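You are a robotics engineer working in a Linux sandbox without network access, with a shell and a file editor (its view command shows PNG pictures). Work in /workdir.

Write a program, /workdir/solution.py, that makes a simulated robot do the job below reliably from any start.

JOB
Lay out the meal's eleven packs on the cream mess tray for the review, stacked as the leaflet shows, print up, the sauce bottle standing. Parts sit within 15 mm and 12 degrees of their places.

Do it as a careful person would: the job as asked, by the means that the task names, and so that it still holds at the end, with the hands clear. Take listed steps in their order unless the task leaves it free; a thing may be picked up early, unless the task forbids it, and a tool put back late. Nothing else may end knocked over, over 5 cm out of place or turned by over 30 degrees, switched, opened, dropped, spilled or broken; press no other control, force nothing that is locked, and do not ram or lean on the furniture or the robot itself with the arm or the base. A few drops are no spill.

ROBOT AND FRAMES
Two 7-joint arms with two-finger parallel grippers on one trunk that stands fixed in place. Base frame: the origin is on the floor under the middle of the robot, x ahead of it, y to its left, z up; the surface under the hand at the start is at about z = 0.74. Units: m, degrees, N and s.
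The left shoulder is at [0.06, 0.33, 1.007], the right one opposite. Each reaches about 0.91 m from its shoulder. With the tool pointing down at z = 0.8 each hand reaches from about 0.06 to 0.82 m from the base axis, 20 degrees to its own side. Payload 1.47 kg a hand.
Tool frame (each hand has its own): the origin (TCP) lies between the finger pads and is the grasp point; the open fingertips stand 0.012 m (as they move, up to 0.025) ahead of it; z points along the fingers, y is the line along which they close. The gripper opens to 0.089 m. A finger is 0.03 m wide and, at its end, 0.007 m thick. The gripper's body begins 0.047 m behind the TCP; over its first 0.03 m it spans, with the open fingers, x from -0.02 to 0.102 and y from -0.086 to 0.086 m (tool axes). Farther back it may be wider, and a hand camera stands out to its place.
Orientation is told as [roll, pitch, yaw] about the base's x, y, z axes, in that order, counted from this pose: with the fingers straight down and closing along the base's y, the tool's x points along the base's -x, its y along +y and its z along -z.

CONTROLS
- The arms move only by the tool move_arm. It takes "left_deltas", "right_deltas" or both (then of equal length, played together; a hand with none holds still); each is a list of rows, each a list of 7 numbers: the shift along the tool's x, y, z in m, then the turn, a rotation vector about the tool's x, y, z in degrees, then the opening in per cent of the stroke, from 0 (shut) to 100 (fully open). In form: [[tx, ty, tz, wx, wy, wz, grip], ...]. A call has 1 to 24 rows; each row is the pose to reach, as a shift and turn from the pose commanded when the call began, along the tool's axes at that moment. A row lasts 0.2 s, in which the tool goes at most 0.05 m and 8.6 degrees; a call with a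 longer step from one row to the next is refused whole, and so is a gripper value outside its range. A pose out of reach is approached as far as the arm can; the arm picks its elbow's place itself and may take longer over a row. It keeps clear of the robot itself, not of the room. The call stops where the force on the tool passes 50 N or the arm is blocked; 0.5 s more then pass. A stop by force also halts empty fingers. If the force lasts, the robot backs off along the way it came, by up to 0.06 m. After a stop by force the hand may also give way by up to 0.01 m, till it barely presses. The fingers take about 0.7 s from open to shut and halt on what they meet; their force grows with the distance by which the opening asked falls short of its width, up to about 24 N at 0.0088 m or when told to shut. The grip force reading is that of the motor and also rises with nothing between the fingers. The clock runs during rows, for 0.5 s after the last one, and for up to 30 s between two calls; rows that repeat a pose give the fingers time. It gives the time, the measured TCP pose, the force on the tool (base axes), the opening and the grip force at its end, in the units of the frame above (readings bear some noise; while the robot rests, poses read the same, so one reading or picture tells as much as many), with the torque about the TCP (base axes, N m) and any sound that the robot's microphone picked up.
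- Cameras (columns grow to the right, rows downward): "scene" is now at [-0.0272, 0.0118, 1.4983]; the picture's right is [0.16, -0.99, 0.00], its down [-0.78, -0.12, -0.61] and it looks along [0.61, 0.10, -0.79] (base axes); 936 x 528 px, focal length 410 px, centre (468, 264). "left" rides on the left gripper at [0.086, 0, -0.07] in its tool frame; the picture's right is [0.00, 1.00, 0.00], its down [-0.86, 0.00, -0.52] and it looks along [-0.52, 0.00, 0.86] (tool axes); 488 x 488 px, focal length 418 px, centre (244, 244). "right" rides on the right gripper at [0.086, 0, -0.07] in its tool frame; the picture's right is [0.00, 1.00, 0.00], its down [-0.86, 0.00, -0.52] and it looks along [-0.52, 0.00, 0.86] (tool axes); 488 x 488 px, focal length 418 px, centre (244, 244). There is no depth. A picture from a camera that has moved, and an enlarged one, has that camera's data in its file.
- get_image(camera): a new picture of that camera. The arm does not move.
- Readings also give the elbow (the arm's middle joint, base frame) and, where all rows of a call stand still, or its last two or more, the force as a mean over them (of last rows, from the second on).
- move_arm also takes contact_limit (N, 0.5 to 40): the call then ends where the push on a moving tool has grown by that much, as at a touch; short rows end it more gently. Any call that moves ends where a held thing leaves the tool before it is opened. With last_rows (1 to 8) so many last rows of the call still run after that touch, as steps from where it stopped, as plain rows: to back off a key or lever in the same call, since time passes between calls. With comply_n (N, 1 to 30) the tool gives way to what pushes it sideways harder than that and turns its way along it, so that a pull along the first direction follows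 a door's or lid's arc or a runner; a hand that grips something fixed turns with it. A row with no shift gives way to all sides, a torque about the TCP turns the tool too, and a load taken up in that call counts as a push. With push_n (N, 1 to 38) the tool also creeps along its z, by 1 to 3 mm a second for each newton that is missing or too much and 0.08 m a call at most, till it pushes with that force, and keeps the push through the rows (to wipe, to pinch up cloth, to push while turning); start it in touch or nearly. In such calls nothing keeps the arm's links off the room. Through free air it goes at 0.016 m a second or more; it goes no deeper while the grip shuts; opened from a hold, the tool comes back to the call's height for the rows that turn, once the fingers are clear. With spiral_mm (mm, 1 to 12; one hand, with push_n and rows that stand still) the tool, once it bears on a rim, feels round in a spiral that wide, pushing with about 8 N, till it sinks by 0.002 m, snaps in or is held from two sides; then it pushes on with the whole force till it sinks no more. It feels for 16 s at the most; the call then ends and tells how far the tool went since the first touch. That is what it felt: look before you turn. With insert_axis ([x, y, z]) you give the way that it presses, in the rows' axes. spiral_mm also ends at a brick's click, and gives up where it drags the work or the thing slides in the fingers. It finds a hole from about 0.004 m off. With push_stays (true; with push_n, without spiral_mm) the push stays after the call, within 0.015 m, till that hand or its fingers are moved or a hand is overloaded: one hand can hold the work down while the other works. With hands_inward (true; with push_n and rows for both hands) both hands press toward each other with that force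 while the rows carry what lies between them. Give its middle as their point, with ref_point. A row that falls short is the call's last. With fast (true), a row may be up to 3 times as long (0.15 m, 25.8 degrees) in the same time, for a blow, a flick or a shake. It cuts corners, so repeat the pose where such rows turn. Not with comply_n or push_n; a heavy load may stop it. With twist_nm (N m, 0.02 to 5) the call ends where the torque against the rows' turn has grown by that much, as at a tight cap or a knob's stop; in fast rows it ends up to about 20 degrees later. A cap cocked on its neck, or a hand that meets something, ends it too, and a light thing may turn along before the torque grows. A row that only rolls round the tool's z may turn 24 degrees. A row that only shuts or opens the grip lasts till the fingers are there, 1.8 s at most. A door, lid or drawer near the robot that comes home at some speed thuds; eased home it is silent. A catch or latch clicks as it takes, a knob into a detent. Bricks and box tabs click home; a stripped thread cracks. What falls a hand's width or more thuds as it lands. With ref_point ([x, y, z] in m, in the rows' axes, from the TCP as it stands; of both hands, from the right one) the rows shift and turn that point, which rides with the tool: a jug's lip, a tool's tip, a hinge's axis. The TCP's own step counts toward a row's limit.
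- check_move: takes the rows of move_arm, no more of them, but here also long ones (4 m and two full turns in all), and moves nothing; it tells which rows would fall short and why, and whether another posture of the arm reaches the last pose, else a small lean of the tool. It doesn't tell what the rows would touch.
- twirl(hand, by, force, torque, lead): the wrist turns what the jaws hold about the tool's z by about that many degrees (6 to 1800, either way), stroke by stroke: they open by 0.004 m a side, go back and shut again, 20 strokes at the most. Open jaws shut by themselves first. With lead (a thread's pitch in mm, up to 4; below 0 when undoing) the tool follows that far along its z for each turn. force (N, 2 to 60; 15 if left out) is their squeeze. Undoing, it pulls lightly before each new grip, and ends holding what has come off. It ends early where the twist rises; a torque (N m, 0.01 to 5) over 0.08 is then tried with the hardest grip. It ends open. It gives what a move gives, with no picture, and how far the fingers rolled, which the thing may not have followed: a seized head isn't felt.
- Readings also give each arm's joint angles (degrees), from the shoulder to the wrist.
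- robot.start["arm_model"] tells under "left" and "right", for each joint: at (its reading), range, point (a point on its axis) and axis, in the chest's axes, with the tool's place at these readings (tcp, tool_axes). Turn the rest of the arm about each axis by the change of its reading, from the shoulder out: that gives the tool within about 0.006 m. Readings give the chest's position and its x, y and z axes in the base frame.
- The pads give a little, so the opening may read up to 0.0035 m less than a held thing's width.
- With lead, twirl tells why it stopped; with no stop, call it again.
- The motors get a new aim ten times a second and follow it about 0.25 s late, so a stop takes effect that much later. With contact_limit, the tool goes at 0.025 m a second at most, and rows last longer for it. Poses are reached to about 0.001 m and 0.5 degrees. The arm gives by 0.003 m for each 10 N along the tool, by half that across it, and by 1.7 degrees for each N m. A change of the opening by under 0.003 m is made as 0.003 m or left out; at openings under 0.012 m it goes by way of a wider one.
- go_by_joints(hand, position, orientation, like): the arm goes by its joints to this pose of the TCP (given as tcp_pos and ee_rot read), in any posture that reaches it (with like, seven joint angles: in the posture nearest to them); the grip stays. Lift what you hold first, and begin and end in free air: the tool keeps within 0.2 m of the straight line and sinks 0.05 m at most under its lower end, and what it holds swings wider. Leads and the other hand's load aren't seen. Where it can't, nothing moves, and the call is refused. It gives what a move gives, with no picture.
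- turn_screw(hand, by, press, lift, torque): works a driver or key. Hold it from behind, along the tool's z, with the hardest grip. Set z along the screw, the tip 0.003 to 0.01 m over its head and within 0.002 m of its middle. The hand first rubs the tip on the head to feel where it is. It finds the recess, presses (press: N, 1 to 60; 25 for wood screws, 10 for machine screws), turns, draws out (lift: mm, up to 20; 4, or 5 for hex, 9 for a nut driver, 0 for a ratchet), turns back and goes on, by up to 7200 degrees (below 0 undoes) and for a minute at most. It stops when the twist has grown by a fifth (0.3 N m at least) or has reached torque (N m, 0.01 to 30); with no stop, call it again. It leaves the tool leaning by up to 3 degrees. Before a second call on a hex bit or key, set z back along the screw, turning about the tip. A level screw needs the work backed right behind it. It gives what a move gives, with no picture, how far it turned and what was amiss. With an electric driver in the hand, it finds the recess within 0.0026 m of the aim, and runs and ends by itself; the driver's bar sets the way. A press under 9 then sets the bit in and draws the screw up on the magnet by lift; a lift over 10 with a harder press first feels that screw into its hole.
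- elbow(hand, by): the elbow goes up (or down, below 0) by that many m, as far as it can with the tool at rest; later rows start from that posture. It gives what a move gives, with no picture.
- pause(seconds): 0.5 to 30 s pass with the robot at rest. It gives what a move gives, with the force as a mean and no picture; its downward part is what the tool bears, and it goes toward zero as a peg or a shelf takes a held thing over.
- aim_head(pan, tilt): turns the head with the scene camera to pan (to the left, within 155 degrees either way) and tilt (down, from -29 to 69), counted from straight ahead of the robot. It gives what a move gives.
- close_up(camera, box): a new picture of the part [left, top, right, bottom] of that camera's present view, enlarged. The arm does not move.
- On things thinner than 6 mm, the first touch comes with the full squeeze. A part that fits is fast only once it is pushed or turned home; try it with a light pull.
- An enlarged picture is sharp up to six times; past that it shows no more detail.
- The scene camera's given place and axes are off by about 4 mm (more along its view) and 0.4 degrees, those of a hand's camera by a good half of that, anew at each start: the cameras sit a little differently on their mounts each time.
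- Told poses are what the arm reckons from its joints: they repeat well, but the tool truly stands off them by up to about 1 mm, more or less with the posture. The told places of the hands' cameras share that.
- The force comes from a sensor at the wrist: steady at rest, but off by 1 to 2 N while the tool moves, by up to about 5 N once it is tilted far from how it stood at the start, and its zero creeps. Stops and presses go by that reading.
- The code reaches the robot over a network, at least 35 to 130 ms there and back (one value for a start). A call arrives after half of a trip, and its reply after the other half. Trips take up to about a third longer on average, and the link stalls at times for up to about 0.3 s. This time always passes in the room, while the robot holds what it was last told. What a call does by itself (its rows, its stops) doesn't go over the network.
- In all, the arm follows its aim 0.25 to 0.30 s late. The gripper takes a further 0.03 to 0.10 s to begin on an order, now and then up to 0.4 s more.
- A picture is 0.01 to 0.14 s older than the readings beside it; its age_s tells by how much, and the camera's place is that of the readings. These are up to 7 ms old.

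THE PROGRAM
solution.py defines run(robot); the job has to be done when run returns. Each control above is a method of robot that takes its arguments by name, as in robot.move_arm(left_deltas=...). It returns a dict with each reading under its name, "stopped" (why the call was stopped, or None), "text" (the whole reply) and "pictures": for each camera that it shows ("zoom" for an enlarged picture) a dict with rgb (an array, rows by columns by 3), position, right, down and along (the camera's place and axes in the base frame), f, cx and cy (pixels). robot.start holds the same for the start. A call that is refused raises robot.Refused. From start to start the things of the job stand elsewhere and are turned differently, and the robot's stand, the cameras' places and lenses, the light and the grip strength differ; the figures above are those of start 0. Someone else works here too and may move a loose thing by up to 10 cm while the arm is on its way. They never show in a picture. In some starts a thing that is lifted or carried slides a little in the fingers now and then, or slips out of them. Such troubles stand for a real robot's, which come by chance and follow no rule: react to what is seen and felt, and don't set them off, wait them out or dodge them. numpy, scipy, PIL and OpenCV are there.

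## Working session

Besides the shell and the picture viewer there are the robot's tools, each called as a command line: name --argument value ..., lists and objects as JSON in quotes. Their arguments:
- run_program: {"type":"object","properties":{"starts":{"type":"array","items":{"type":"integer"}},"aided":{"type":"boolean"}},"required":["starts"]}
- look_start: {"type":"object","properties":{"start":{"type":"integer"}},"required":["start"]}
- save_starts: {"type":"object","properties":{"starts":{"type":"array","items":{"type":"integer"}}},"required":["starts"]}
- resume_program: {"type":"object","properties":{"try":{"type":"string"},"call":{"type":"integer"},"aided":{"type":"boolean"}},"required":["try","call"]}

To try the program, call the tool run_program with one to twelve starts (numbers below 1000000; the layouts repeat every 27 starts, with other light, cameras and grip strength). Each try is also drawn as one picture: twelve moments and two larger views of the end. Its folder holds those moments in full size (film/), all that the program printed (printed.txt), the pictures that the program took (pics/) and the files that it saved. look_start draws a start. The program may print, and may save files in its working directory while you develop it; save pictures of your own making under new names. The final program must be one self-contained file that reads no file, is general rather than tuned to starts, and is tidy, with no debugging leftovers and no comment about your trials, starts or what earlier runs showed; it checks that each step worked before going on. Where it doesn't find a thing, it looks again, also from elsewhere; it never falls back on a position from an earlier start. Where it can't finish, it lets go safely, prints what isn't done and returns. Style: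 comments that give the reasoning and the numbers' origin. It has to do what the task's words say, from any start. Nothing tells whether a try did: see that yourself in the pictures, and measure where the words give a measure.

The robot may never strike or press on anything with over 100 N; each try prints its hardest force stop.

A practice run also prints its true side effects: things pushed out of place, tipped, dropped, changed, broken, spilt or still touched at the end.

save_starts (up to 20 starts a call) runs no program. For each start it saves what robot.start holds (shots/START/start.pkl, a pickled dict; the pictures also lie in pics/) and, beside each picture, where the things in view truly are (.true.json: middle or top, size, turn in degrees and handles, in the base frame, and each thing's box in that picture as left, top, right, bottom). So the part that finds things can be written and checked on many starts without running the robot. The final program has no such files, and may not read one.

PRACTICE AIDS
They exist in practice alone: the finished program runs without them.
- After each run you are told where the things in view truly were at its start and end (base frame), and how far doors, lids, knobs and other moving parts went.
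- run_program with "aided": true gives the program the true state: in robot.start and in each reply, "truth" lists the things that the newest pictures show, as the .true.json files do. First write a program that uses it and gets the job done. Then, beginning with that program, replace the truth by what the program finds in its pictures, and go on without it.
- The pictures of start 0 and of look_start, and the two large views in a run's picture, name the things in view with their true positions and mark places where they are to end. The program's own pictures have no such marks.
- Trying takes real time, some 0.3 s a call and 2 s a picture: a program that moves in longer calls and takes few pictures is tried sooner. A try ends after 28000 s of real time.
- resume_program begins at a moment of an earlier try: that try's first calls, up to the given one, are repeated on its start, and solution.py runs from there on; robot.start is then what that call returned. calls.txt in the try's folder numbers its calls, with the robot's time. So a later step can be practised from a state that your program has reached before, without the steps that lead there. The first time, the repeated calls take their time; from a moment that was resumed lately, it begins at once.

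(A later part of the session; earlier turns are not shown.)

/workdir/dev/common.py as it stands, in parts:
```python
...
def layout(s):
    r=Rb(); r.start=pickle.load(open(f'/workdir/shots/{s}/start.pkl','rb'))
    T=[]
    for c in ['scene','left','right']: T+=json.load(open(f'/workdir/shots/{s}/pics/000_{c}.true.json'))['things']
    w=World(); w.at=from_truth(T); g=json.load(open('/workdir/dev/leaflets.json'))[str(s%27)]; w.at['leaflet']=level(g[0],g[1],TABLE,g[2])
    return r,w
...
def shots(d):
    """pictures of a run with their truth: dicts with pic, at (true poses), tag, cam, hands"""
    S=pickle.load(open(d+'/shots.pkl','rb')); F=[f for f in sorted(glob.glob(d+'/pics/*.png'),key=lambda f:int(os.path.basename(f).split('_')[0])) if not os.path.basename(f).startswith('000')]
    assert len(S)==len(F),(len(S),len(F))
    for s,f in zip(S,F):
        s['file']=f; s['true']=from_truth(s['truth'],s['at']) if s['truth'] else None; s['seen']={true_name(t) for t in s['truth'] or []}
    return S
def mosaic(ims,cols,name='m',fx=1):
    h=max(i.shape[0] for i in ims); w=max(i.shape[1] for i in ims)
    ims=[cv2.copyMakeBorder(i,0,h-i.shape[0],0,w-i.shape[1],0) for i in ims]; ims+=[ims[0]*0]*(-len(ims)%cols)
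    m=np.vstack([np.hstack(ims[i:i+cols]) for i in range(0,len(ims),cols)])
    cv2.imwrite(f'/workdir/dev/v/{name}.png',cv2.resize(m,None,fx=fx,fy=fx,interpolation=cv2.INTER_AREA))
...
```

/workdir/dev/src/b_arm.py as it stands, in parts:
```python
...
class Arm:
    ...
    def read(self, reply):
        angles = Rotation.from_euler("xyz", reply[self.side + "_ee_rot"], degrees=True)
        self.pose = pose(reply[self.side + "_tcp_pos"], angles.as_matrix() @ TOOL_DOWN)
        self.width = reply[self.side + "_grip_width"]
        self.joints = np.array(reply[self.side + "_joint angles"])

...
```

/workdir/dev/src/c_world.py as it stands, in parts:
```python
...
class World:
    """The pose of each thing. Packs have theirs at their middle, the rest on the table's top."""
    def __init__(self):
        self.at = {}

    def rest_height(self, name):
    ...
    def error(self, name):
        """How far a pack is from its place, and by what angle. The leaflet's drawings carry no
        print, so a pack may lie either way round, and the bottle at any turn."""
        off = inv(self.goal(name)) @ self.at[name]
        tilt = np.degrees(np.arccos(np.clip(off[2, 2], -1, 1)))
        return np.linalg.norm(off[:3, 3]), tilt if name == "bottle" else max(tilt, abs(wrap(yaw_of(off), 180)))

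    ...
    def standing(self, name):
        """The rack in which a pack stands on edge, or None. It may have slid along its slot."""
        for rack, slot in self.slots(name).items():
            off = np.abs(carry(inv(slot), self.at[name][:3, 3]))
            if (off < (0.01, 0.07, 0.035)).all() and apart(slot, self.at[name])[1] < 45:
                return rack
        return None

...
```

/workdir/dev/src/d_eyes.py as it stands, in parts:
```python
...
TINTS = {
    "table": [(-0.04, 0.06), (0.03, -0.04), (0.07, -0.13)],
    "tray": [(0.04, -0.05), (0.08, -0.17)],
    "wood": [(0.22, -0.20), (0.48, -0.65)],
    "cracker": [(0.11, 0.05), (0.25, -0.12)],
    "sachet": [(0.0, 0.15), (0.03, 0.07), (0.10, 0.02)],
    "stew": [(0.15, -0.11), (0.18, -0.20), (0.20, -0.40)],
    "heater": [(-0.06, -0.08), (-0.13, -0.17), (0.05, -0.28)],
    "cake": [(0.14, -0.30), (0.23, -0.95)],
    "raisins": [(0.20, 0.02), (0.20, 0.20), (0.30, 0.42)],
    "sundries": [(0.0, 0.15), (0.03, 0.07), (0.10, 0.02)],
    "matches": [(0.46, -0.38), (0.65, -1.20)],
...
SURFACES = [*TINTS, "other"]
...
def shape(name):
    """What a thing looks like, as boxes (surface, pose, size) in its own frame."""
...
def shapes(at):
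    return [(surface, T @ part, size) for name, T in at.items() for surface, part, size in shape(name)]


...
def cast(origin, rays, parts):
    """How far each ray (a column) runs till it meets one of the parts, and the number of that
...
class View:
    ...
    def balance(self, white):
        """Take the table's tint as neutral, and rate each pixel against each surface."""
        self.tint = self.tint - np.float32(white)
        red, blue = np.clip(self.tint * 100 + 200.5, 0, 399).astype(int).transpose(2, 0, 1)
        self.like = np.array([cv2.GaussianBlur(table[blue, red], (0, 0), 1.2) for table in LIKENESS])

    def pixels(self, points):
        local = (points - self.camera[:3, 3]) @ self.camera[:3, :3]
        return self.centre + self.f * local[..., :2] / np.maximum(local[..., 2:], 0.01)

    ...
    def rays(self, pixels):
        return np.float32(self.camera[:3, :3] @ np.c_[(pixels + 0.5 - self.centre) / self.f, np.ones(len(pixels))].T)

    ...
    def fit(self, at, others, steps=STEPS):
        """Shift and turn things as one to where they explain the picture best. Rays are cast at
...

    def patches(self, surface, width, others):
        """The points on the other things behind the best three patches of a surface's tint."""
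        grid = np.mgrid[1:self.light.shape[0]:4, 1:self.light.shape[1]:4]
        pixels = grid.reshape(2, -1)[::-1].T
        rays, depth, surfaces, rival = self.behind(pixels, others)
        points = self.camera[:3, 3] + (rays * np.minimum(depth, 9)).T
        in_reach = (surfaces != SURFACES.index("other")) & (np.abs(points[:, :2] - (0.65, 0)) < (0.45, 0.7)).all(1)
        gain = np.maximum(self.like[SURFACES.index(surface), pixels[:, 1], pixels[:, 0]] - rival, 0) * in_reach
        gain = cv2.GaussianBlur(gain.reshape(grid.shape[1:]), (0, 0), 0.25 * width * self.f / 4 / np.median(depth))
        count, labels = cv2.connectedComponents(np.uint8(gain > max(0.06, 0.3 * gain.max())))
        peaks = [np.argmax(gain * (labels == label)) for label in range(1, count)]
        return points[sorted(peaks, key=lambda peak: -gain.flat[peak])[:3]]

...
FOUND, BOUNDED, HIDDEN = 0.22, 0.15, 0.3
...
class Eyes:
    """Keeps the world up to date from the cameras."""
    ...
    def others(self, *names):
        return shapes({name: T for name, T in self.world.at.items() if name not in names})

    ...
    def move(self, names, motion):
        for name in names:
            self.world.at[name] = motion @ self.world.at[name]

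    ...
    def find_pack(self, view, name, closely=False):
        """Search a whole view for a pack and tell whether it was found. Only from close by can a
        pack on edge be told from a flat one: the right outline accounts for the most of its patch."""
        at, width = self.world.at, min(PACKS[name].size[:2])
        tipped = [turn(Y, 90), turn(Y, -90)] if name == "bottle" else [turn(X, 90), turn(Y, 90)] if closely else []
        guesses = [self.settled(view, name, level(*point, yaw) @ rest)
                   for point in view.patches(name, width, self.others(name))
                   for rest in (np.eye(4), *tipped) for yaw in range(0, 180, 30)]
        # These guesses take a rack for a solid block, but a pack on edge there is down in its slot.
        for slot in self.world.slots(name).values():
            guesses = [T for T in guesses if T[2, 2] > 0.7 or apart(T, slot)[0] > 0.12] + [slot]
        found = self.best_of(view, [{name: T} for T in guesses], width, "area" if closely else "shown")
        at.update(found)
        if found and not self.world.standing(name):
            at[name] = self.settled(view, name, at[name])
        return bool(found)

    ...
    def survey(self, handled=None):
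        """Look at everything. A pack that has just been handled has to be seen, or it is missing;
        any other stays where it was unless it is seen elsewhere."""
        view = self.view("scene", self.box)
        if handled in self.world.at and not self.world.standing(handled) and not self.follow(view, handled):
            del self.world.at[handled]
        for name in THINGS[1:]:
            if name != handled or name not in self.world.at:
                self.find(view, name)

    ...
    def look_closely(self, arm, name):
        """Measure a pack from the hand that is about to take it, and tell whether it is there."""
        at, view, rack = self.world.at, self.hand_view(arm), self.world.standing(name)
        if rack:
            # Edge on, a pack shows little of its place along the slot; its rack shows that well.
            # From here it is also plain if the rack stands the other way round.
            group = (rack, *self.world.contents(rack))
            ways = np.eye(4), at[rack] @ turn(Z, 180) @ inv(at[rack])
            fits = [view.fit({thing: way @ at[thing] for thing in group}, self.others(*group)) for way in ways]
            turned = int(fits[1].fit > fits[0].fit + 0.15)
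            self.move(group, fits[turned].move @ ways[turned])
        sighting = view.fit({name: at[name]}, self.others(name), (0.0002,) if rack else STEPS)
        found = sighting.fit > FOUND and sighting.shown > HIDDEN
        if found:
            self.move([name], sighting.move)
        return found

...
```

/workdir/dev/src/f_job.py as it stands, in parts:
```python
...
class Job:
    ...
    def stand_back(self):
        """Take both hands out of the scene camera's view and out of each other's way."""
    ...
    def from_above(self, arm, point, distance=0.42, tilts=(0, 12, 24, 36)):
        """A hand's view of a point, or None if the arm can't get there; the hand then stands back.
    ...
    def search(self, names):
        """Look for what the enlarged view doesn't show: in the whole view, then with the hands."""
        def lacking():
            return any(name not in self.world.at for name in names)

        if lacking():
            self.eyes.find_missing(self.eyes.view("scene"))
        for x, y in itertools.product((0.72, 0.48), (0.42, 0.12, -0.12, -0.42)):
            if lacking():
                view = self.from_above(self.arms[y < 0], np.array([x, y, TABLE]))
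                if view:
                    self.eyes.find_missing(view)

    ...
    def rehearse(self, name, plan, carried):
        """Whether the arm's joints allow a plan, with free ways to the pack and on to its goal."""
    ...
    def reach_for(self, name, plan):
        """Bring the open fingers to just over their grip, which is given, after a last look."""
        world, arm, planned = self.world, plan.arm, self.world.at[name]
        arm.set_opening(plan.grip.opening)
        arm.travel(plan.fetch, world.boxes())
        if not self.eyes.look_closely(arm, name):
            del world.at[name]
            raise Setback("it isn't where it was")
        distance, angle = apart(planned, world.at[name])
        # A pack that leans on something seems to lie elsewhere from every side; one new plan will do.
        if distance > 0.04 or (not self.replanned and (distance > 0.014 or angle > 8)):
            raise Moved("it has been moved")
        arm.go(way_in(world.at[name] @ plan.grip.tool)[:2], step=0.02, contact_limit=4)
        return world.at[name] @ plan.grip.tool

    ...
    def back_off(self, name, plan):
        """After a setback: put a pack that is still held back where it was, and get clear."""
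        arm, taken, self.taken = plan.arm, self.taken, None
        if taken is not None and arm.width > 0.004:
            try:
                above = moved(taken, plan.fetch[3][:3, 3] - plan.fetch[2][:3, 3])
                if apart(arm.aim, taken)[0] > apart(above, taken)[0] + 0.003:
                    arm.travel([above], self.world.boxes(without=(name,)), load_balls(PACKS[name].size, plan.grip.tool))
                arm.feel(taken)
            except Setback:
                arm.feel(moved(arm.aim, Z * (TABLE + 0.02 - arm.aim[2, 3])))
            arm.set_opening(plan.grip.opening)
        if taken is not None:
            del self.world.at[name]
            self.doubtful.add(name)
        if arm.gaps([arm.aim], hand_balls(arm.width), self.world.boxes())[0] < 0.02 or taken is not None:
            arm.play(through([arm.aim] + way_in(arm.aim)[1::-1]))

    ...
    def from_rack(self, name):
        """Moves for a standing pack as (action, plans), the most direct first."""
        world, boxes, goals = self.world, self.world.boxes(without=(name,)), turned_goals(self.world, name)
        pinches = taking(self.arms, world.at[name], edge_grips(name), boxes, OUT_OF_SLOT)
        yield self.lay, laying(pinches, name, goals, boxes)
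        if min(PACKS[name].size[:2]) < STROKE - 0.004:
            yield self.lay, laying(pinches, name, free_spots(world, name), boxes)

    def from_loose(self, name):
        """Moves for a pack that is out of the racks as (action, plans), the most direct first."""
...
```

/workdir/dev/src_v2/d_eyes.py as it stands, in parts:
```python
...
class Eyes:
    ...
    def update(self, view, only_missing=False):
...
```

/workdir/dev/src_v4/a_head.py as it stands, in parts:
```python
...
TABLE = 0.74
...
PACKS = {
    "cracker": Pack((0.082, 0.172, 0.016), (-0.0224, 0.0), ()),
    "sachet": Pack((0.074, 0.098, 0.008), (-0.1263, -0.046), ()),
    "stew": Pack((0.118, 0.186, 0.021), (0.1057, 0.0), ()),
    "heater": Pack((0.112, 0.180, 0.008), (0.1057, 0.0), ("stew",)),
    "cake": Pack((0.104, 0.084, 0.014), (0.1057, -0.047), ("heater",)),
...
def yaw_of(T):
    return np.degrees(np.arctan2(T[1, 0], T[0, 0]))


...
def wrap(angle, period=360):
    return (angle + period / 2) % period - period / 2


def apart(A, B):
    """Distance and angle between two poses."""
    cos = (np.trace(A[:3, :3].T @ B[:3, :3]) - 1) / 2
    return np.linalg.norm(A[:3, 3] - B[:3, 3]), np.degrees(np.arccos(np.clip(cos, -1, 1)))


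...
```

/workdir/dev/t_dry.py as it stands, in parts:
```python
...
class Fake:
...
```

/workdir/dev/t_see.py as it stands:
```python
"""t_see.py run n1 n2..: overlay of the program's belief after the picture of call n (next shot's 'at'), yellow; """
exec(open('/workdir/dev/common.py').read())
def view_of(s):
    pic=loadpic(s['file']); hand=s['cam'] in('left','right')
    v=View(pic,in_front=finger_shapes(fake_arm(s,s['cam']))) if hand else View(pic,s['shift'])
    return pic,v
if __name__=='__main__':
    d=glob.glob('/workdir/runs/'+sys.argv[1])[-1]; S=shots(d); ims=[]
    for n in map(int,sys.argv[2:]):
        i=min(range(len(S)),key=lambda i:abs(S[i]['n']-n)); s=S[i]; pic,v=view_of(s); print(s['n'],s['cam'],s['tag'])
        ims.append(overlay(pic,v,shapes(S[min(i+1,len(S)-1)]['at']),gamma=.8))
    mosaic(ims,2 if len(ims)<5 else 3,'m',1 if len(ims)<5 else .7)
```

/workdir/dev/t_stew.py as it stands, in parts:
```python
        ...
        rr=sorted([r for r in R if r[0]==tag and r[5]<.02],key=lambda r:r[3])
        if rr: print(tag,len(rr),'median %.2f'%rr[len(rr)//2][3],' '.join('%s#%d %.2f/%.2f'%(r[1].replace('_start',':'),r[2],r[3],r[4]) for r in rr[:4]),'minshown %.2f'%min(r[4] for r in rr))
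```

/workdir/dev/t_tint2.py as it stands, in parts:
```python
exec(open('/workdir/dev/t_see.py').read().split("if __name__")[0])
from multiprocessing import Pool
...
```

View /workdir/dev/v/m.png

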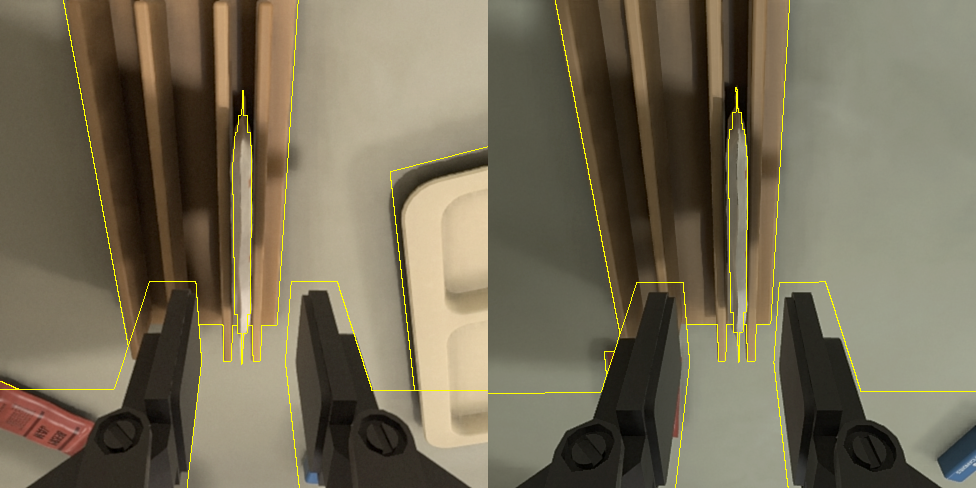

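```bash
cd /workdir/dev; cat > t_scenefit.py <<'EOF'
exec(open('/workdir/dev/t_see.py').read().split("if __name__")[0])
from multiprocessing import Pool
def work(d):
    out=[]
    try: S=shots(d)
    except Exception as e: return []
    for i,s in enumerate(S):
        if s['cam']=='zoom' and s['tag'] and s['true'] and min(s['hands'][h][0][2] for h in s['hands'])>1.03 and max(s['hands'][h][0][0] for h in s['hands'])<.33:
            n=s['tag'].split()[1]
            if n not in s['at'] or n not in s['true']: continue
            pic,v=view_of(s); v.balance(s['white']['scene']); w=World(); w.at=dict(s['at']); e=Eyes(None,w)
            if w.error(n)[0]>.02 or apart(w.at[n],s['true'][n])[0]>.04: continue
            r=v.fit({n:w.at[n]},e.others(n)); T=r.move@w.at[n]
            out.append((n,d.split('/')[-1],s['n'],r.fit,r.shown,np.linalg.norm((T-s['true'][n])[:2,3]),abs(wrap(yaw_of(T)-yaw_of(s['true'][n]),180))))
    return out
if __name__=='__main__':
    ds=sum([sorted(glob.glob('/workdir/runs/'+a)) for a in sys.argv[1:]],[])
    R=sum(Pool(2).map(work,ds),[])
    for tag in PACKS:
        rr=sorted([r for r in R if r[0]==tag],key=lambda r:r[3]); ee=sorted(rr,key=lambda r:-r[5])
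        print(tag,len(rr),'median %.2f'%rr[len(rr)//2][3],' '.join('%s#%d %.2f'%(r[1].replace('_start',':'),r[2],r[3]) for r in rr[:4]),'minshown %.2f'%min(r[4] for r in rr),'| err',' '.join('%s#%d %.1f'%(r[1].replace('_start',':'),r[2],r[5]*1e3) for r in ee[:3]),'yaw %.1f'%max(r[6] for r in rr))
EOF
OMP_NUM_THREADS=1 python3 t_scenefit.py '019_*' '020_*' '021_*' '022_*' '023_*' '024_*'
```

```text
cracker 52 median 0.84 019:81#33 0.75 021:5#37 0.76 023:144#41 0.77 023:144#32 0.78 minshown 0.99 | err 020:106#40 6.8 020:106#30 5.6 022:33#88 4.0 yaw 0.9
sachet 52 median 0.78 020:106#66 0.61 021:5#57 0.63 023:142#54 0.64 023:137#54 0.64 minshown 0.88 | err 020:106#57 8.4 023:144#130 7.1 020:106#66 6.8 yaw 1.6
stew 43 median 0.71 023:138#76 0.48 024:28#128 0.50 020:102#69 0.53 019:88#74 0.55 minshown 0.96 | err 020:106#85 6.4 024:141#235 6.4 020:105#76 6.3 yaw 1.4
heater 50 median 0.80 023:138#94 0.28 019:96#94 0.37 024:28#183 0.53 023:137#93 0.56 minshown 0.98 | err 024:28#183 4.8 020:98#87 4.5 022:29#201 4.2 yaw 0.9
cake 61 median 0.89 024:28#237 0.77 024:28#219 0.80 023:138#110 0.82 019:88#112 0.83 minshown 0.95 | err 024:28#237 5.8 024:28#219 5.7 022:29#308 5.6 yaw 2.0
raisins 54 median 0.83 023:138#128 0.42 024:28#276 0.55 023:136#148 0.57 023:136#137 0.57 minshown 1.00 | err 023:137#139 4.7 024:28#294 4.6 024:28#276 4.6 yaw 1.9
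sundries 51 median 0.88 023:138#146 0.62 019:96#170 0.63 019:96#181 0.65 020:102#156 0.73 minshown 1.00 | err 020:106#163 4.9 023:137#157 4.0 023:137#168 3.9 yaw 2.3
matches 38 median 0.86 021:28#100 0.65 021:9#127 0.65 019:83#202 0.74 023:142#190 0.75 minshown 1.00 | err 021:9#127 9.2 020:106#179 7.3 020:103#187 5.3 yaw 2.7
mints 38 median 0.76 023:139#200 0.66 023:138#183 0.67 021:8#175 0.67 020:103#204 0.68 minshown 1.00 | err 021:19#240 11.6 021:1#152 7.8 021:28#151 5.3 yaw 2.3
jam 36 median 0.88 020:106#225 0.72 019:94#254 0.78 021:9#277 0.82 020:105#237 0.83 minshown 1.00 | err 023:141#266 4.4 020:103#231 4.0 020:106#225 3.5 yaw 2.0
bottle 36 median 0.55 019:88#234 0.43 020:102#242 0.45 020:106#244 0.46 020:107#227 0.46 minshown 1.00 | err 021:1#293 13.1 021:28#251 11.1 020:103#251 5.4 yaw 87.2
```

```bash
cd /workdir/dev; cat > t_tint3.py <<'EOF'
exec(open('/workdir/dev/t_see.py').read().split("if __name__")[0])
ims=[]
for run,k,n in [('023_start138',94,'heater'),('019_start96',94,'heater'),('023_start138',128,'raisins'),('023_start138',76,'stew'),('024_start28',183,'heater'),('023_start136',148,'raisins')]:
    S=shots('/workdir/runs/'+run); s=[s for s in S if s['n']==k][0]; pic,v=view_of(s); v.balance(s['white']['scene']); at=dict(s['at']); at.update({k:T for k,T in s['true'].items() if k!='leaflet'})
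    h,w=v.light.shape; px=np.mgrid[:h,:w].reshape(2,-1)[::-1].T
    lab=cast(v.camera[:3,3],v.rays(px),v.fixed+shapes(at))[1].reshape(h,w); o=[]
    for q in (n,'tray','table'):
        m=cv2.erode(np.uint8(lab==SURFACES.index(q)),np.ones((5,5)))>0; o.append('%s %s %s %s'%(q,*np.percentile(v.tint[m],[20,50,80],axis=0).round(2)))
    print(run,*o,TINTS[n]); c=v.pixels(at['tray'][:3,3]).astype(int); y0=max(0,min(c[1]-130,h-260)); ims.append(pic['rgb'][y0:y0+260,c[0]-200:c[0]+200,::-1])
mosaic(ims,3)
EOF
python3 t_tint3.py
```

```text
023_start138 heater [-0.15 -0.08] [-0.12 -0.04] [-0.1  -0.01] tray [ 0.04 -0.09] [ 0.06 -0.07] [ 0.07 -0.03] table [-0.04  0.  ] [-0.01  0.05] [0.01 0.1 ] [(-0.06, -0.08), (-0.13, -0.17), (0.05, -0.28)]
019_start96 heater [-0.15 -0.09] [-0.14 -0.07] [-0.12 -0.05] tray [ 0.03 -0.09] [ 0.04 -0.05] [ 0.06 -0.02] table [-0.04  0.02] [-0.02  0.05] [0.01 0.07] [(-0.06, -0.08), (-0.13, -0.17), (0.05, -0.28)]
023_start138 raisins [0.13 0.3 ] [0.18 0.36] [0.23 0.42] tray [ 0.04 -0.09] [ 0.06 -0.07] [ 0.07 -0.04] table [-0.04  0.  ] [-0.01  0.05] [0.01 0.1 ] [(0.2, 0.02), (0.2, 0.2), (0.3, 0.42)]
023_start138 stew [ 0.12 -0.13] [ 0.14 -0.1 ] [ 0.15 -0.06] tray [ 0.04 -0.09] [ 0.06 -0.07] [ 0.07 -0.04] table [-0.04  0.  ] [-0.01  0.05] [0.01 0.1 ] [(0.15, -0.11), (0.18, -0.2), (0.2, -0.4)]
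024_start28 heater [-0.14 -0.12] [-0.12 -0.09] [-0.09 -0.06] tray [ 0.03 -0.11] [ 0.04 -0.05] [ 0.07 -0.02] table [-0.04  0.01] [-0.01  0.02] [0.04 0.06] [(-0.06, -0.08), (-0.13, -0.17), (0.05, -0.28)]
023_start136 raisins [0.15 0.27] [0.19 0.33] [0.23 0.37] tray [ 0.04 -0.09] [ 0.05 -0.07] [ 0.06 -0.05] table [-0.03  0.01] [-0.01  0.03] [0.01 0.05] [(0.2, 0.02), (0.2, 0.2), (0.3, 0.42)]
```

View /workdir/dev/v/m.png

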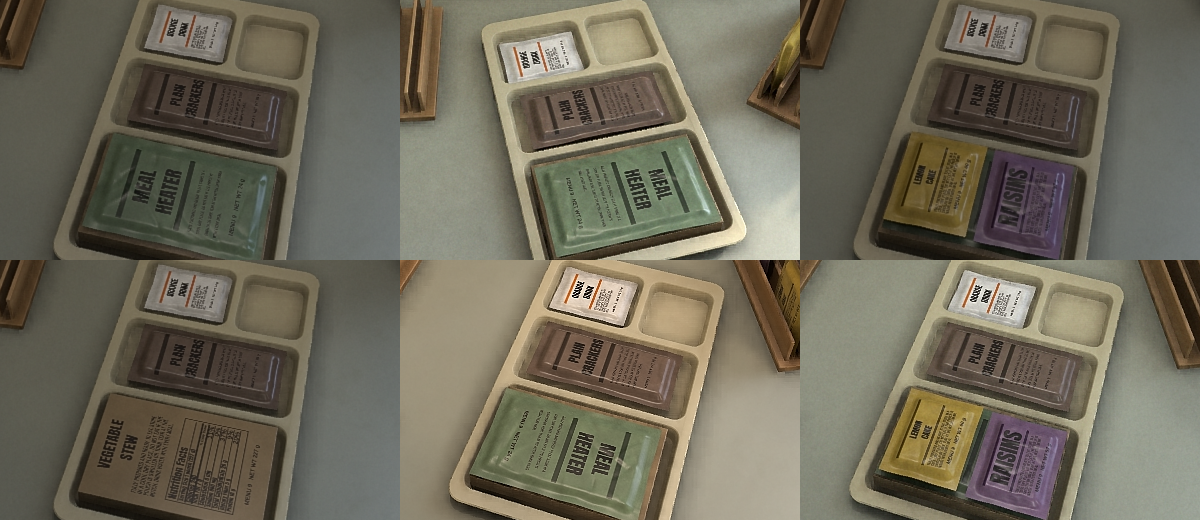

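```bash
cd /workdir/dev; cat > t_tint4.py <<'EOF'
exec(open('/workdir/dev/t_see.py').read().split("if __name__")[0])
from multiprocessing import Pool
def work(d):
    out=[]
    try: S=shots(d)
    except Exception as e: return []
    done=set()
    for s in S:
        cam='scene' if s['cam']=='zoom' else s['cam']
        if s['cam']=='scene' or not s['true'] or cam not in s['white']: continue
        if s['cam']=='zoom' and not (max(s['hands'][h][0][0] for h in s['hands'])<.33): continue
        if (cam,s['tag']) in done: continue
        done.add((cam,s['tag']))
        pic,v=view_of(s); v.tint-=np.float32(s['white'][cam]); at=dict(s['at']); at.update({k:T for k,T in s['true'].items() if k!='leaflet'})
        k=2 if cam=='scene' else 4; tint=v.tint[::k,::k]; h,w=tint.shape[:2]; px=np.mgrid[:h,:w].reshape(2,-1)[::-1].T*k
        keep=v.pixels(np.array([T[:3,3] for T in at.values()]))
        lab=cast(v.camera[:3,3],v.rays(px),v.fixed+shapes(at))[1].reshape(h,w)
        for q in TINTS:
            m=cv2.erode(np.uint8(lab==SURFACES.index(q)),np.ones((3,3)))>0
            if m.sum()>(4 if q in('cap','bottle') else 25): out.append((q,cam=='scene',*np.median(tint[m],0),d.split('/')[-1],s['n']))
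    return out
if __name__=='__main__':
    ds=sum([sorted(glob.glob('/workdir/runs/'+a)) for a in sys.argv[1:]],[])
    pickle.dump(sum(Pool(2).map(work,ds),[]),open('/tmp/tints4.pkl','wb'))
EOF
cat > t_plot4.py <<'EOF'
exec(open('/workdir/dev/common.py').read())
R=pickle.load(open('/tmp/tints4.pkl','rb')); names=list(TINTS)
cols={'table':(120,120,120),'tray':(0,160,200),'wood':(20,60,130),'cracker':(200,0,200),'sachet':(255,120,0),'stew':(0,0,255),'heater':(0,160,0),'cake':(0,190,190),'raisins':(150,0,90),'sundries':(200,180,0),'matches':(0,120,255),'mints':(255,0,0),'jam':(80,0,200),'bottle':(0,0,120),'cap':(0,90,0)}
def plot(x0,x1,y0,y1,k):
    im=np.full((int((y1-y0)*k),int((x1-x0)*k),3),255,np.uint8); P=lambda x,y:(int((x-x0)*k),int((y1-y)*k))
    for g in np.arange(-2,2,.1 if k>600 else .2): cv2.line(im,P(g,-2),P(g,2),(230,)*3); cv2.line(im,P(-2,g),P(2,g),(230,)*3); cv2.putText(im,'%.1f'%g,(P(g,0)[0],10),0,.35,0); cv2.putText(im,'%.1f'%g,(0,P(0,g)[1]),0,.35,0)
    for r in R: cv2.circle(im,P(r[2],r[3]),1 if r[1] else 2,cols[r[0]],-1 if r[1] else 1)
    for n,l in TINTS.items(): cv2.polylines(im,[np.int32([P(*p) for p in l])],False,(0,0,0),2); cv2.putText(im,n,P(*l[-1]),0,.5,cols[n],1)
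    return im
mosaic([plot(-.25,.45,-.5,.45,1000),plot(-.8,1.6,-1.4,.8,300)],2)
EOF
time OMP_NUM_THREADS=1 timeout 570 python3 t_tint4.py '019_*' '020_*' '023_*' '024_start2*' '024_start19' ; python3 t_plot4.py
```

```text
real	0m54.761s
user	1m43.231s
sys	0m1.138s
```

View /workdir/dev/v/m.png

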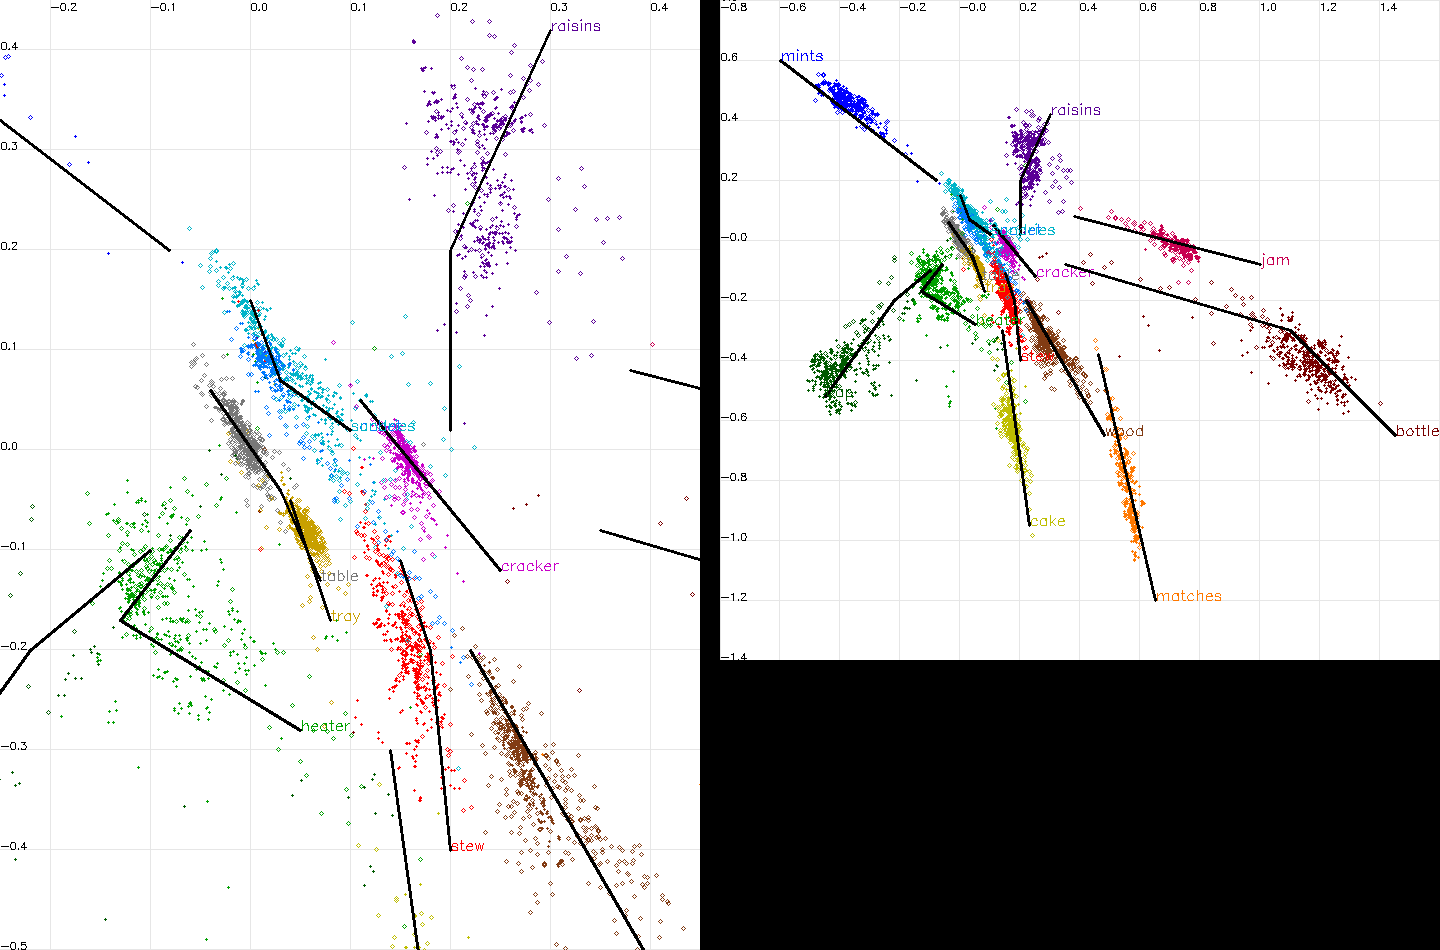

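```bash
cd /workdir/dev; cat t_first.py t_replay.py t_mover.py t_ident.py | head -120; grep -n "lay stew" -A32 ../runs/024_start5/log.txt | cut -c1-170 | tail -26; grep -n -B6 -A3 "passed 50\|force on the tool passed\|N; \|50 N" ../runs/024_start28/log.txt | cut -c1-230 | head -40
```

```text
"""global search on first pictures: run zooms, or saved starts"""
exec(open('/workdir/dev/common.py').read())
from multiprocessing import Pool
def work(d):
    if 'runs' in d:
        S=shots(d); full=loadpic(S[0]['file']); k=1 if S[1]['cam']=='zoom' else 3; pic=loadpic(S[k]['file']); true=dict(S[k]['true'])
    else:
        full=pic=loadpic(d+'/pics/000_scene.png'); T=[]
        for c in ['scene','left','right']: T+=json.load(open(f'{d}/pics/000_{c}.true.json'))['things']
        true=from_truth(T)
    true.pop('leaflet',None)
    w=World(); e=Eyes(None,w); t0=time.time(); v=View(full); white=v.table_tint([]); e.find_leaflet(v)
    v=View(pic); v.balance(white); [e.find(v,n) for n in THINGS[1:] if n not in w.at]; out=[]
    sh=true['tray'][:3,3]-w.at['tray'][:3,3] if 'tray' in w.at else 0
    for n,T in true.items():
        if n not in w.at: out.append('MISSING '+n); continue
        U=w.at[n]; dd=np.linalg.norm(U[:3,3]+sh-T[:3,3])*1e3; o=inv(T)@U
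        a=apart(T,U)[1] if n not in PACKS or abs(T[2,2])<.5 else max(np.degrees(np.arccos(np.clip(o[2,2],-1,1))),0 if n=='bottle' else abs(wrap(yaw_of(o),180)))
        if dd>8 or a>4: out.append('%s %.0f/%.0f'%(n,dd,a))
    if 'leaflet' not in w.at: out.append('NO LEAFLET')
    cv2.imwrite('/tmp/first_%s.png'%d.split('/')[-1],overlay(pic,v,shapes(w.at)))
    return d.split('/')[-1],np.round(sh*1e3)[:2] if np.ndim(sh) else None,white.round(2),out,'%.0fs'%(time.time()-t0)
if __name__=='__main__':
    ds=sum([sorted(glob.glob('/workdir/'+a)) for a in sys.argv[1:]],[])
    for r in Pool(2).imap(work,ds): print(*r,flush=True)
"""Replay each survey of recorded runs from the belief at that time; report the handled pack's fit and error."""
exec(open('/workdir/dev/t_see.py').read().split("if __name__")[0])
from multiprocessing import Pool
def work(d):
    S=shots(d); res=[]
    for i,s in enumerate(S):
        tag=s['tag'].split()
        if s['cam']!='zoom' or not tag or not s['true'] or abs(s['hands']['left'][0][1])<.55 or abs(s['hands']['right'][0][1])<.55: continue
        n=tag[-1]; pic,v=view_of(s); v.balance(s['white']['scene']); w=World(); w.at=dict(s['at']); e=Eyes(None,w); e.view=lambda *a:v
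        fits=[]; f0=v.fit
        def f(at,*a): fits.append((list(at)[0],f0(at,*a))); return fits[-1][1]
        v.fit=f; t0=time.time(); e.survey(n); true=s['true']; t=World(); t.at=true
        for k in PACKS:
            if k not in w.at: print(d[-11:],s['n'],'LOST',k); continue
            fs=[g for m,g in fits if m==k]
            if not fs or not w.on_tray(k): continue
            er=(inv(w.goal(k))@w.at[k])[:2,3]-(inv(t.goal(k))@true[k])[:2,3]
            res.append((k,k==n,fs[0].fit,fs[0].shown,*er*1e3,len(fs),time.time()-t0,d[-11:],s['n']))
    return res
if __name__=='__main__':
    R=sum(Pool(2).map(work,sorted(sum([glob.glob('/workdir/runs/'+a) for a in sys.argv[1:]],[]))),[])
    for h in (True,False):
      for k in PACKS:
        rs=[r for r in R if r[0]==k and r[1]==h and r[3]>HIDDEN]
        if not rs: continue
        a=np.array([r[2:8] for r in rs]); e=np.hypot(a[:,2],a[:,3])
        print('%-9s %d %3d fit %.2f/%.2f err rms %.1f max %.1f'%(k,h,len(a),a[:,0].min(),a[:,0].mean(),np.sqrt((e**2).mean()),e.max()),rs[e.argmax()][-2:],'searches',(a[:,4]>1).sum(),'t %.1f'%a[:,5].mean())
from common import *
for d in sorted(glob.glob('/workdir/runs/019*')+glob.glob('/workdir/runs/02*')):
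    try: S=pickle.load(open(d+'/shots.pkl','rb'))
    except Exception: continue
    last={}
    for s in S:
        for t in s['truth'] or []:
            n=true_name(t); c=np.array(t['centre'])
            if n in last and np.linalg.norm(c-last[n][0])>.008 and abs(c[2]-last[n][0][2])<.001: 
                if not s['tag'].startswith('slide '+n): print(d[-12:],s['n'],s['cam'],s['tag'],n,np.round((c-last[n][0])*1e3),t['yaw']-last[n][1])
            last[n]=c,t['yaw']
"""replay identify on recorded inspect pictures"""
exec(open('/workdir/dev/t_see.py').read().split("if __name__")[0])
import re
from multiprocessing import Pool
def work(d):
    S=shots(d); log=open(d+'/log.txt').read(); out=[]; k=0
    for m in re.finditer(r'^(\d+) t\S+ IDENT (\w+) .* tilt (\d+) true (\S+) off (\d+)',log,re.M):
        n,name=int(m[1]),m[2]
        if m[4]=='[]': continue
        s=[s for s in S if s['n']<=n and s['cam'] in('left','right')][-1]
        pic,v=view_of(s); v.balance(s['white'][s['cam']]); w=World(); w.at=dict(s['at']); e=Eyes(None,w); t0=time.time(); B=w.at[name]; e.identify(v,name)
        T=w.at[name]; tilt=np.degrees(np.arccos(np.clip(T[2,2],-1,1))); off=np.linalg.norm(T[:3,3]-s['true'][name][:3,3])*1e3; k+=1
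        if abs(tilt-float(m[4]))>45 or off>max(8,int(m[5])+3) or T is B: out.append('%d %s %.0f~%s/%.0f%s %.0fs;'%(n,name,tilt,m[4],off,'?'*(T is B),time.time()-t0))
    return d[-11:],k,*out
if __name__=='__main__':
    for r in Pool(2).imap(work,sorted(sum([glob.glob('/workdir/runs/'+a) for a in sys.argv[1:]],[]))): print(*r,flush=True)
178-151 t256.8   move r 2  -> [0.6898, -0.3924, 0.9547] [-0.1, 0.0, -164.8] F[-0.6, -0.1, -2.6] w0.0207 j [-6, 34, 0, 72, 0, 74, -21]  
179-152 t257.8   swing r -> [0.6374, -0.3876, 1.0661] [-0.1, 0.0, -164.8] w0.0207 j [-6, 22, 0, 72, 0, 86, -21] off 0 
180-153 t260.2   swing r -> [0.6357, -0.2695, 1.0527] [1.9, -38.6, -55.2] w0.0207 j [17, 8, 1, 102, -42, 62, -90] off 2 
181-154 t263.7   swing r -> [0.516, -0.042, 1.0089] [-58.5, -1.2, 86.0] w0.0207 j [40, -6, 2, 133, -84, 37, -158] off 3 
182-155 t264.7   swing r -> [0.482, -0.0016, 0.8915] [-44.9, 0.1, 94.4] w0.0207 j [40, 6, 2, 132, -84, 26, -158] off 3 
183-156 t265.5   move r 1  -> [0.4828, -0.0013, 0.8731] [-45.0, 0.1, 94.4] F[0.2, -0.6, -1.4] w0.0207 j [40, 9, 2, 132, -89, 26, -153]  
184-158 t266.9   move r 2  -> [0.4826, -0.0022, 0.8722] [-45.0, 0.1, 94.4] F[0.2, -0.4, 0.5] w0.0265 j [40, 9, 2, 132, -89, 26, -153]  
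185-159 t268.3   move r 2  -> [0.4825, -0.0017, 0.8746] [-45.2, 0.0, 94.4] F[-0.7, -0.9, 4.4] w0.0 j [40, 9, 2, 132, -89, 26, -153]  
186-159 t268.3 DROP high
187-159 t268.3 SETBACK x
188-160 t269.7   move r 4  -> [0.4499, -0.0045, 0.919] [-44.9, 0.1, 94.4] F[0.2, -0.7, 0.5] w0.0 j [41, -2, 4, 138, -77, 28, -164]  
189-161 t272.7   swing r -> [0.5057, -0.4078, 0.9949] [-0.3, -33.1, -63.3] w0.0 j [1, -14, 1, 134, -39, 52, -92] off 1 
190-162 t274.9   swing r -> [0.3202, -0.5593, 1.0396] [0.1, 0.0, 159.9] w0.0 j [-40, -26, -1, 130, -1, 76, -21] off 2 
191-163 t274.9 MISSEEN stew 17/1
192-163 t274.9 RESULT stew(30 4/0) true (42 4 11/1)
193-164 t278.8   move r 2  -> [0.3202, -0.56, 1.0397] [0.2, -0.1, 160.1] F[-0.1, -0.5, 0.5] w0.0885 j [-40, -26, -1, 130, -1, 76, -21]  
194-165 t280.9   swing r -> [0.5147, -0.3439, 0.9228] [5.6, 27.0, -169.7] w0.0885 j [-2, -13, 0, 150, 0, 16, -10] off 0 
195-166 t282.8   swing r -> [0.3992, -0.0689, 0.8985] [0.1, 55.1, -142.4] w0.0885 j [36, -1, 1, 171, 0, -45, 0] off 1 
196-168 t285.0   swing r -> [0.5146, -0.3461, 0.9234] [5.7, 26.9, -169.9] w0.0885 j [-2, -13, -1, 150, -1, 16, -10] off 1 
197-169 t287.0   swing r -> [0.3194, -0.5603, 1.0401] [-0.2, 0.3, 160.1] w0.0885 j [-40, -26, -2, 130, 0, 76, -21] off 2 
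198-169 t287.0 INK 0 0.162
199-169 t287.0 INK 180 None
200-169 t287.0 INK 0 0.162
201-169 t287.0 INK 180 None
202-169 t287.0 IDENT stew [ 0.466 -0.009  0.768] tilt 0 true 11 off 6
203-170 t287.0 RESULT stew(39 2/1) true (42 4 11/1)
482-412 t687.7   move r 2  -> [0.32, -0.5602, 1.0401] [0.1, 0.0, 160.2] F[0.8, -0.5, 0.2] w0.0888 j [-40, -26, -1, 130, -1, 76, -21]  
483-413 t690.0   swing r -> [0.5927, -0.6125, 0.9856] [-24.2, -6.6, 89.2] w0.0888 j [-36, 13, 3, 104, 24, 48, 45] off 3 
484-414 t692.1   swing r -> [0.7552, -0.6523, 0.813] [0.4, -39.9, -0.3] w0.0888 j [-26, 52, 0, 78, 52, 21, 110] off 2 
485-415 t692.1 MISSEEN cracker 678/180
486-416 t694.9   move r 4 {'contact_limit': 4} -> [0.785, -0.6552, 0.7797] [0.2, -39.9, -0.6] F[0.8, -0.6, 0.2] w0.0888 j [-24, 62, -1, 66, 50, 22, 114]  
487-417 t696.2   move r 4 {'contact_limit': 3.0} -> [0.7849, -0.6554, 0.7637] [0.2, -39.9, -0.6] F[0.9, -0.7, -0.2] w0.0888 j [-25, 64, 0, 65, 50, 21, 113]  
488:419 t697.7   move r 2  -> [0.7852, -0.6541, 0.7683] [0.0, -40.0, -0.6] F[-0.5, -0.4, 2.7] w0.0 j [-25, 63, 0, 66, 50, 21, 113] stopped in row 1 (right hand): the force on the tool passed its limit at 50 N (the readings are fro
489-420 t699.3   move r 2  -> [0.7857, -0.6541, 0.7685] [0.1, -40.4, -0.6] F[0.7, -0.5, 0.3] w0.0883 j [-25, 63, 0, 66, 50, 20, 112]  
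490-420 t699.3 SETBACK the grip missed
491-421 t700.8   move r 4  -> [0.7564, -0.6535, 0.8175] [0.0, -40.1, -0.6] F[0.9, -0.4, 0.4] w0.0883 j [-26, 52, 0, 78, 52, 20, 110]  
```

```bash
cd /workdir/dev
python3 - <<'EOF'
def sub(f, a, b):
    p='src/'+f; s=open(p).read(); assert s.count(a)==1,(f,a,s.count(a)); open(p,'w').write(s.replace(a,b))
sub('d_eyes.py','"table": [(-0.04, 0.06), (0.03, -0.04), (0.07, -0.13)],','"table": [(-0.045, 0.07), (0.03, -0.04), (0.07, -0.13)],')
sub('d_eyes.py','"sachet": [(0.0, 0.15), (0.03, 0.07), (0.10, 0.02)],','"sachet": [(-0.01, 0.15), (0.03, 0.07), (0.10, 0.0)],')
sub('d_eyes.py','"sundries": [(0.0, 0.15), (0.03, 0.07), (0.10, 0.02)],','"sundries": [(-0.02, 0.17), (0.03, 0.07), (0.10, 0.0)],')
sub('d_eyes.py','"stew": [(0.15, -0.11), (0.18, -0.20), (0.20, -0.40)],','"stew": [(0.14, -0.10), (0.17, -0.20), (0.19, -0.40)],')
sub('d_eyes.py','"heater": [(-0.06, -0.08), (-0.13, -0.17), (0.05, -0.28)],','"heater": [(-0.07, -0.09), (-0.13, -0.05), (-0.11, -0.16), (0.04, -0.27)],')
sub('d_eyes.py','"raisins": [(0.20, 0.02), (0.20, 0.20), (0.30, 0.42)],','"raisins": [(0.20, 0.02), (0.24, 0.22), (0.27, 0.38), (0.17, 0.35)],')
sub('d_eyes.py','''        found = sighting.fit > FOUND and sighting.shown > HIDDEN
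''','''        # In warm light an edge can't be told from the wood under it; then the fingers will tell.
        found = sighting.fit > (-FOUND if rack else FOUND) and sighting.shown > HIDDEN
''')
sub('d_eyes.py','''    def patches(self, surface, width, others):
        """The points on the other things behind the best three patches of a surface's tint."""''','''    def patches(self, surface, width, others, near=None):
        """The points on the other things behind the best three patches of a surface's tint. What
        is dropped or shoved stays within 0.3 m; farther off, a like tint is that of something else."""''')
sub('d_eyes.py','''        gain = np.maximum(self.like[SURFACES.index(surface), pixels''','''        if near is not None:
            in_reach &= np.linalg.norm(points[:, :2] - near[:2], axis=1) < 0.3
        gain = np.maximum(self.like[SURFACES.index(surface), pixels''')
sub('d_eyes.py','''view.patches(name, width, self.others(name))
''','''view.patches(name, width, self.others(name), self.world.last_known(name))
''')
sub('d_eyes.py','''            del self.world.at[handled]
''','''            self.world.lose(handled)
''')
sub('c_world.py','''        self.at = {}
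''','''        self.at, self.lost = {}, {}

    def lose(self, name, point=None):
        """A pack is no longer where it was thought to be; it is to be looked for round a point."""
        T = self.at.pop(name)
        self.lost[name] = T[:3, 3] if point is None else point

    def last_known(self, name):
        return self.at[name][:3, 3] if name in self.at else self.lost.get(name)
''')
sub('f_job.py','''            del world.at[name]
''','''            world.lose(name)
''')
sub('f_job.py','''            del self.world.at[name]
''','''            self.world.lose(name, arm.aim[:3, 3])
''')
sub('f_job.py','''        for x, y in itertools.product((0.72, 0.48), (0.42, 0.12, -0.12, -0.42)):
            if lacking():
                view = self.from_above(self.arms[y < 0], np.array([x, y, TABLE]))
''','''        likely = [self.world.lost[name][:2] for name in names if name in self.world.lost]
        for x, y in [*likely, *itertools.product((0.72, 0.48), (0.42, 0.12, -0.12, -0.42))]:
            if lacking():
                view = self.from_above(self.arms[int(y < 0)], np.array([x, y, TABLE]))
''')
EOF
cat > t_dbg.py <<'EOF'
exec(open('/workdir/dev/t_dry.py').read().split("def dry")[0])
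run,k,name=sys.argv[1],int(sys.argv[2]),sys.argv[3]
S=shots('/workdir/runs/'+run); s=[s for s in S if s['n']>=k][0]; L=int(run.split('start')[1])%27
r,w=layout(L); f=Fake(r.start); job=Job(f); f.arms={a.side:a for a in job.arms}; job.world.at.update(w.at); job.stand_back(); job.world.at=dict(s['at']); world=job.world
print(world.at[name],world.error(name),world.standing(name))
for action,plans in job.from_rack(name) if world.standing(name) else job.from_loose(name):
    P=list(itertools.islice(plans,16)); print(action.__name__,len(P),[(round(p.cost,1),job.rehearse(name,p,action!=job.slide)) for p in P[:5]])
EOF
python3 t_dbg.py 024_start5 170 stew; python3 t_dbg.py 024_start5 163 stew
```

```text
[[ 0.996 -0.086  0.     0.466]
 [ 0.086  0.996  0.    -0.009]
 [ 0.     0.     1.     0.768]
 [ 0.     0.     0.     1.   ]] (np.float64(0.05025940119993475), np.float64(0.5768530154338123)) None
set_down 0 []
set_down 0 []
set_down 0 []
set_down 0 []Traceback (most recent call last):
  File "/workdir/dev/t_dbg.py", line 5, in <module>
    print(world.at[name],world.error(name),world.standing(name))
          ~~~~~~~~^^^^^^
KeyError: 'stew'
```

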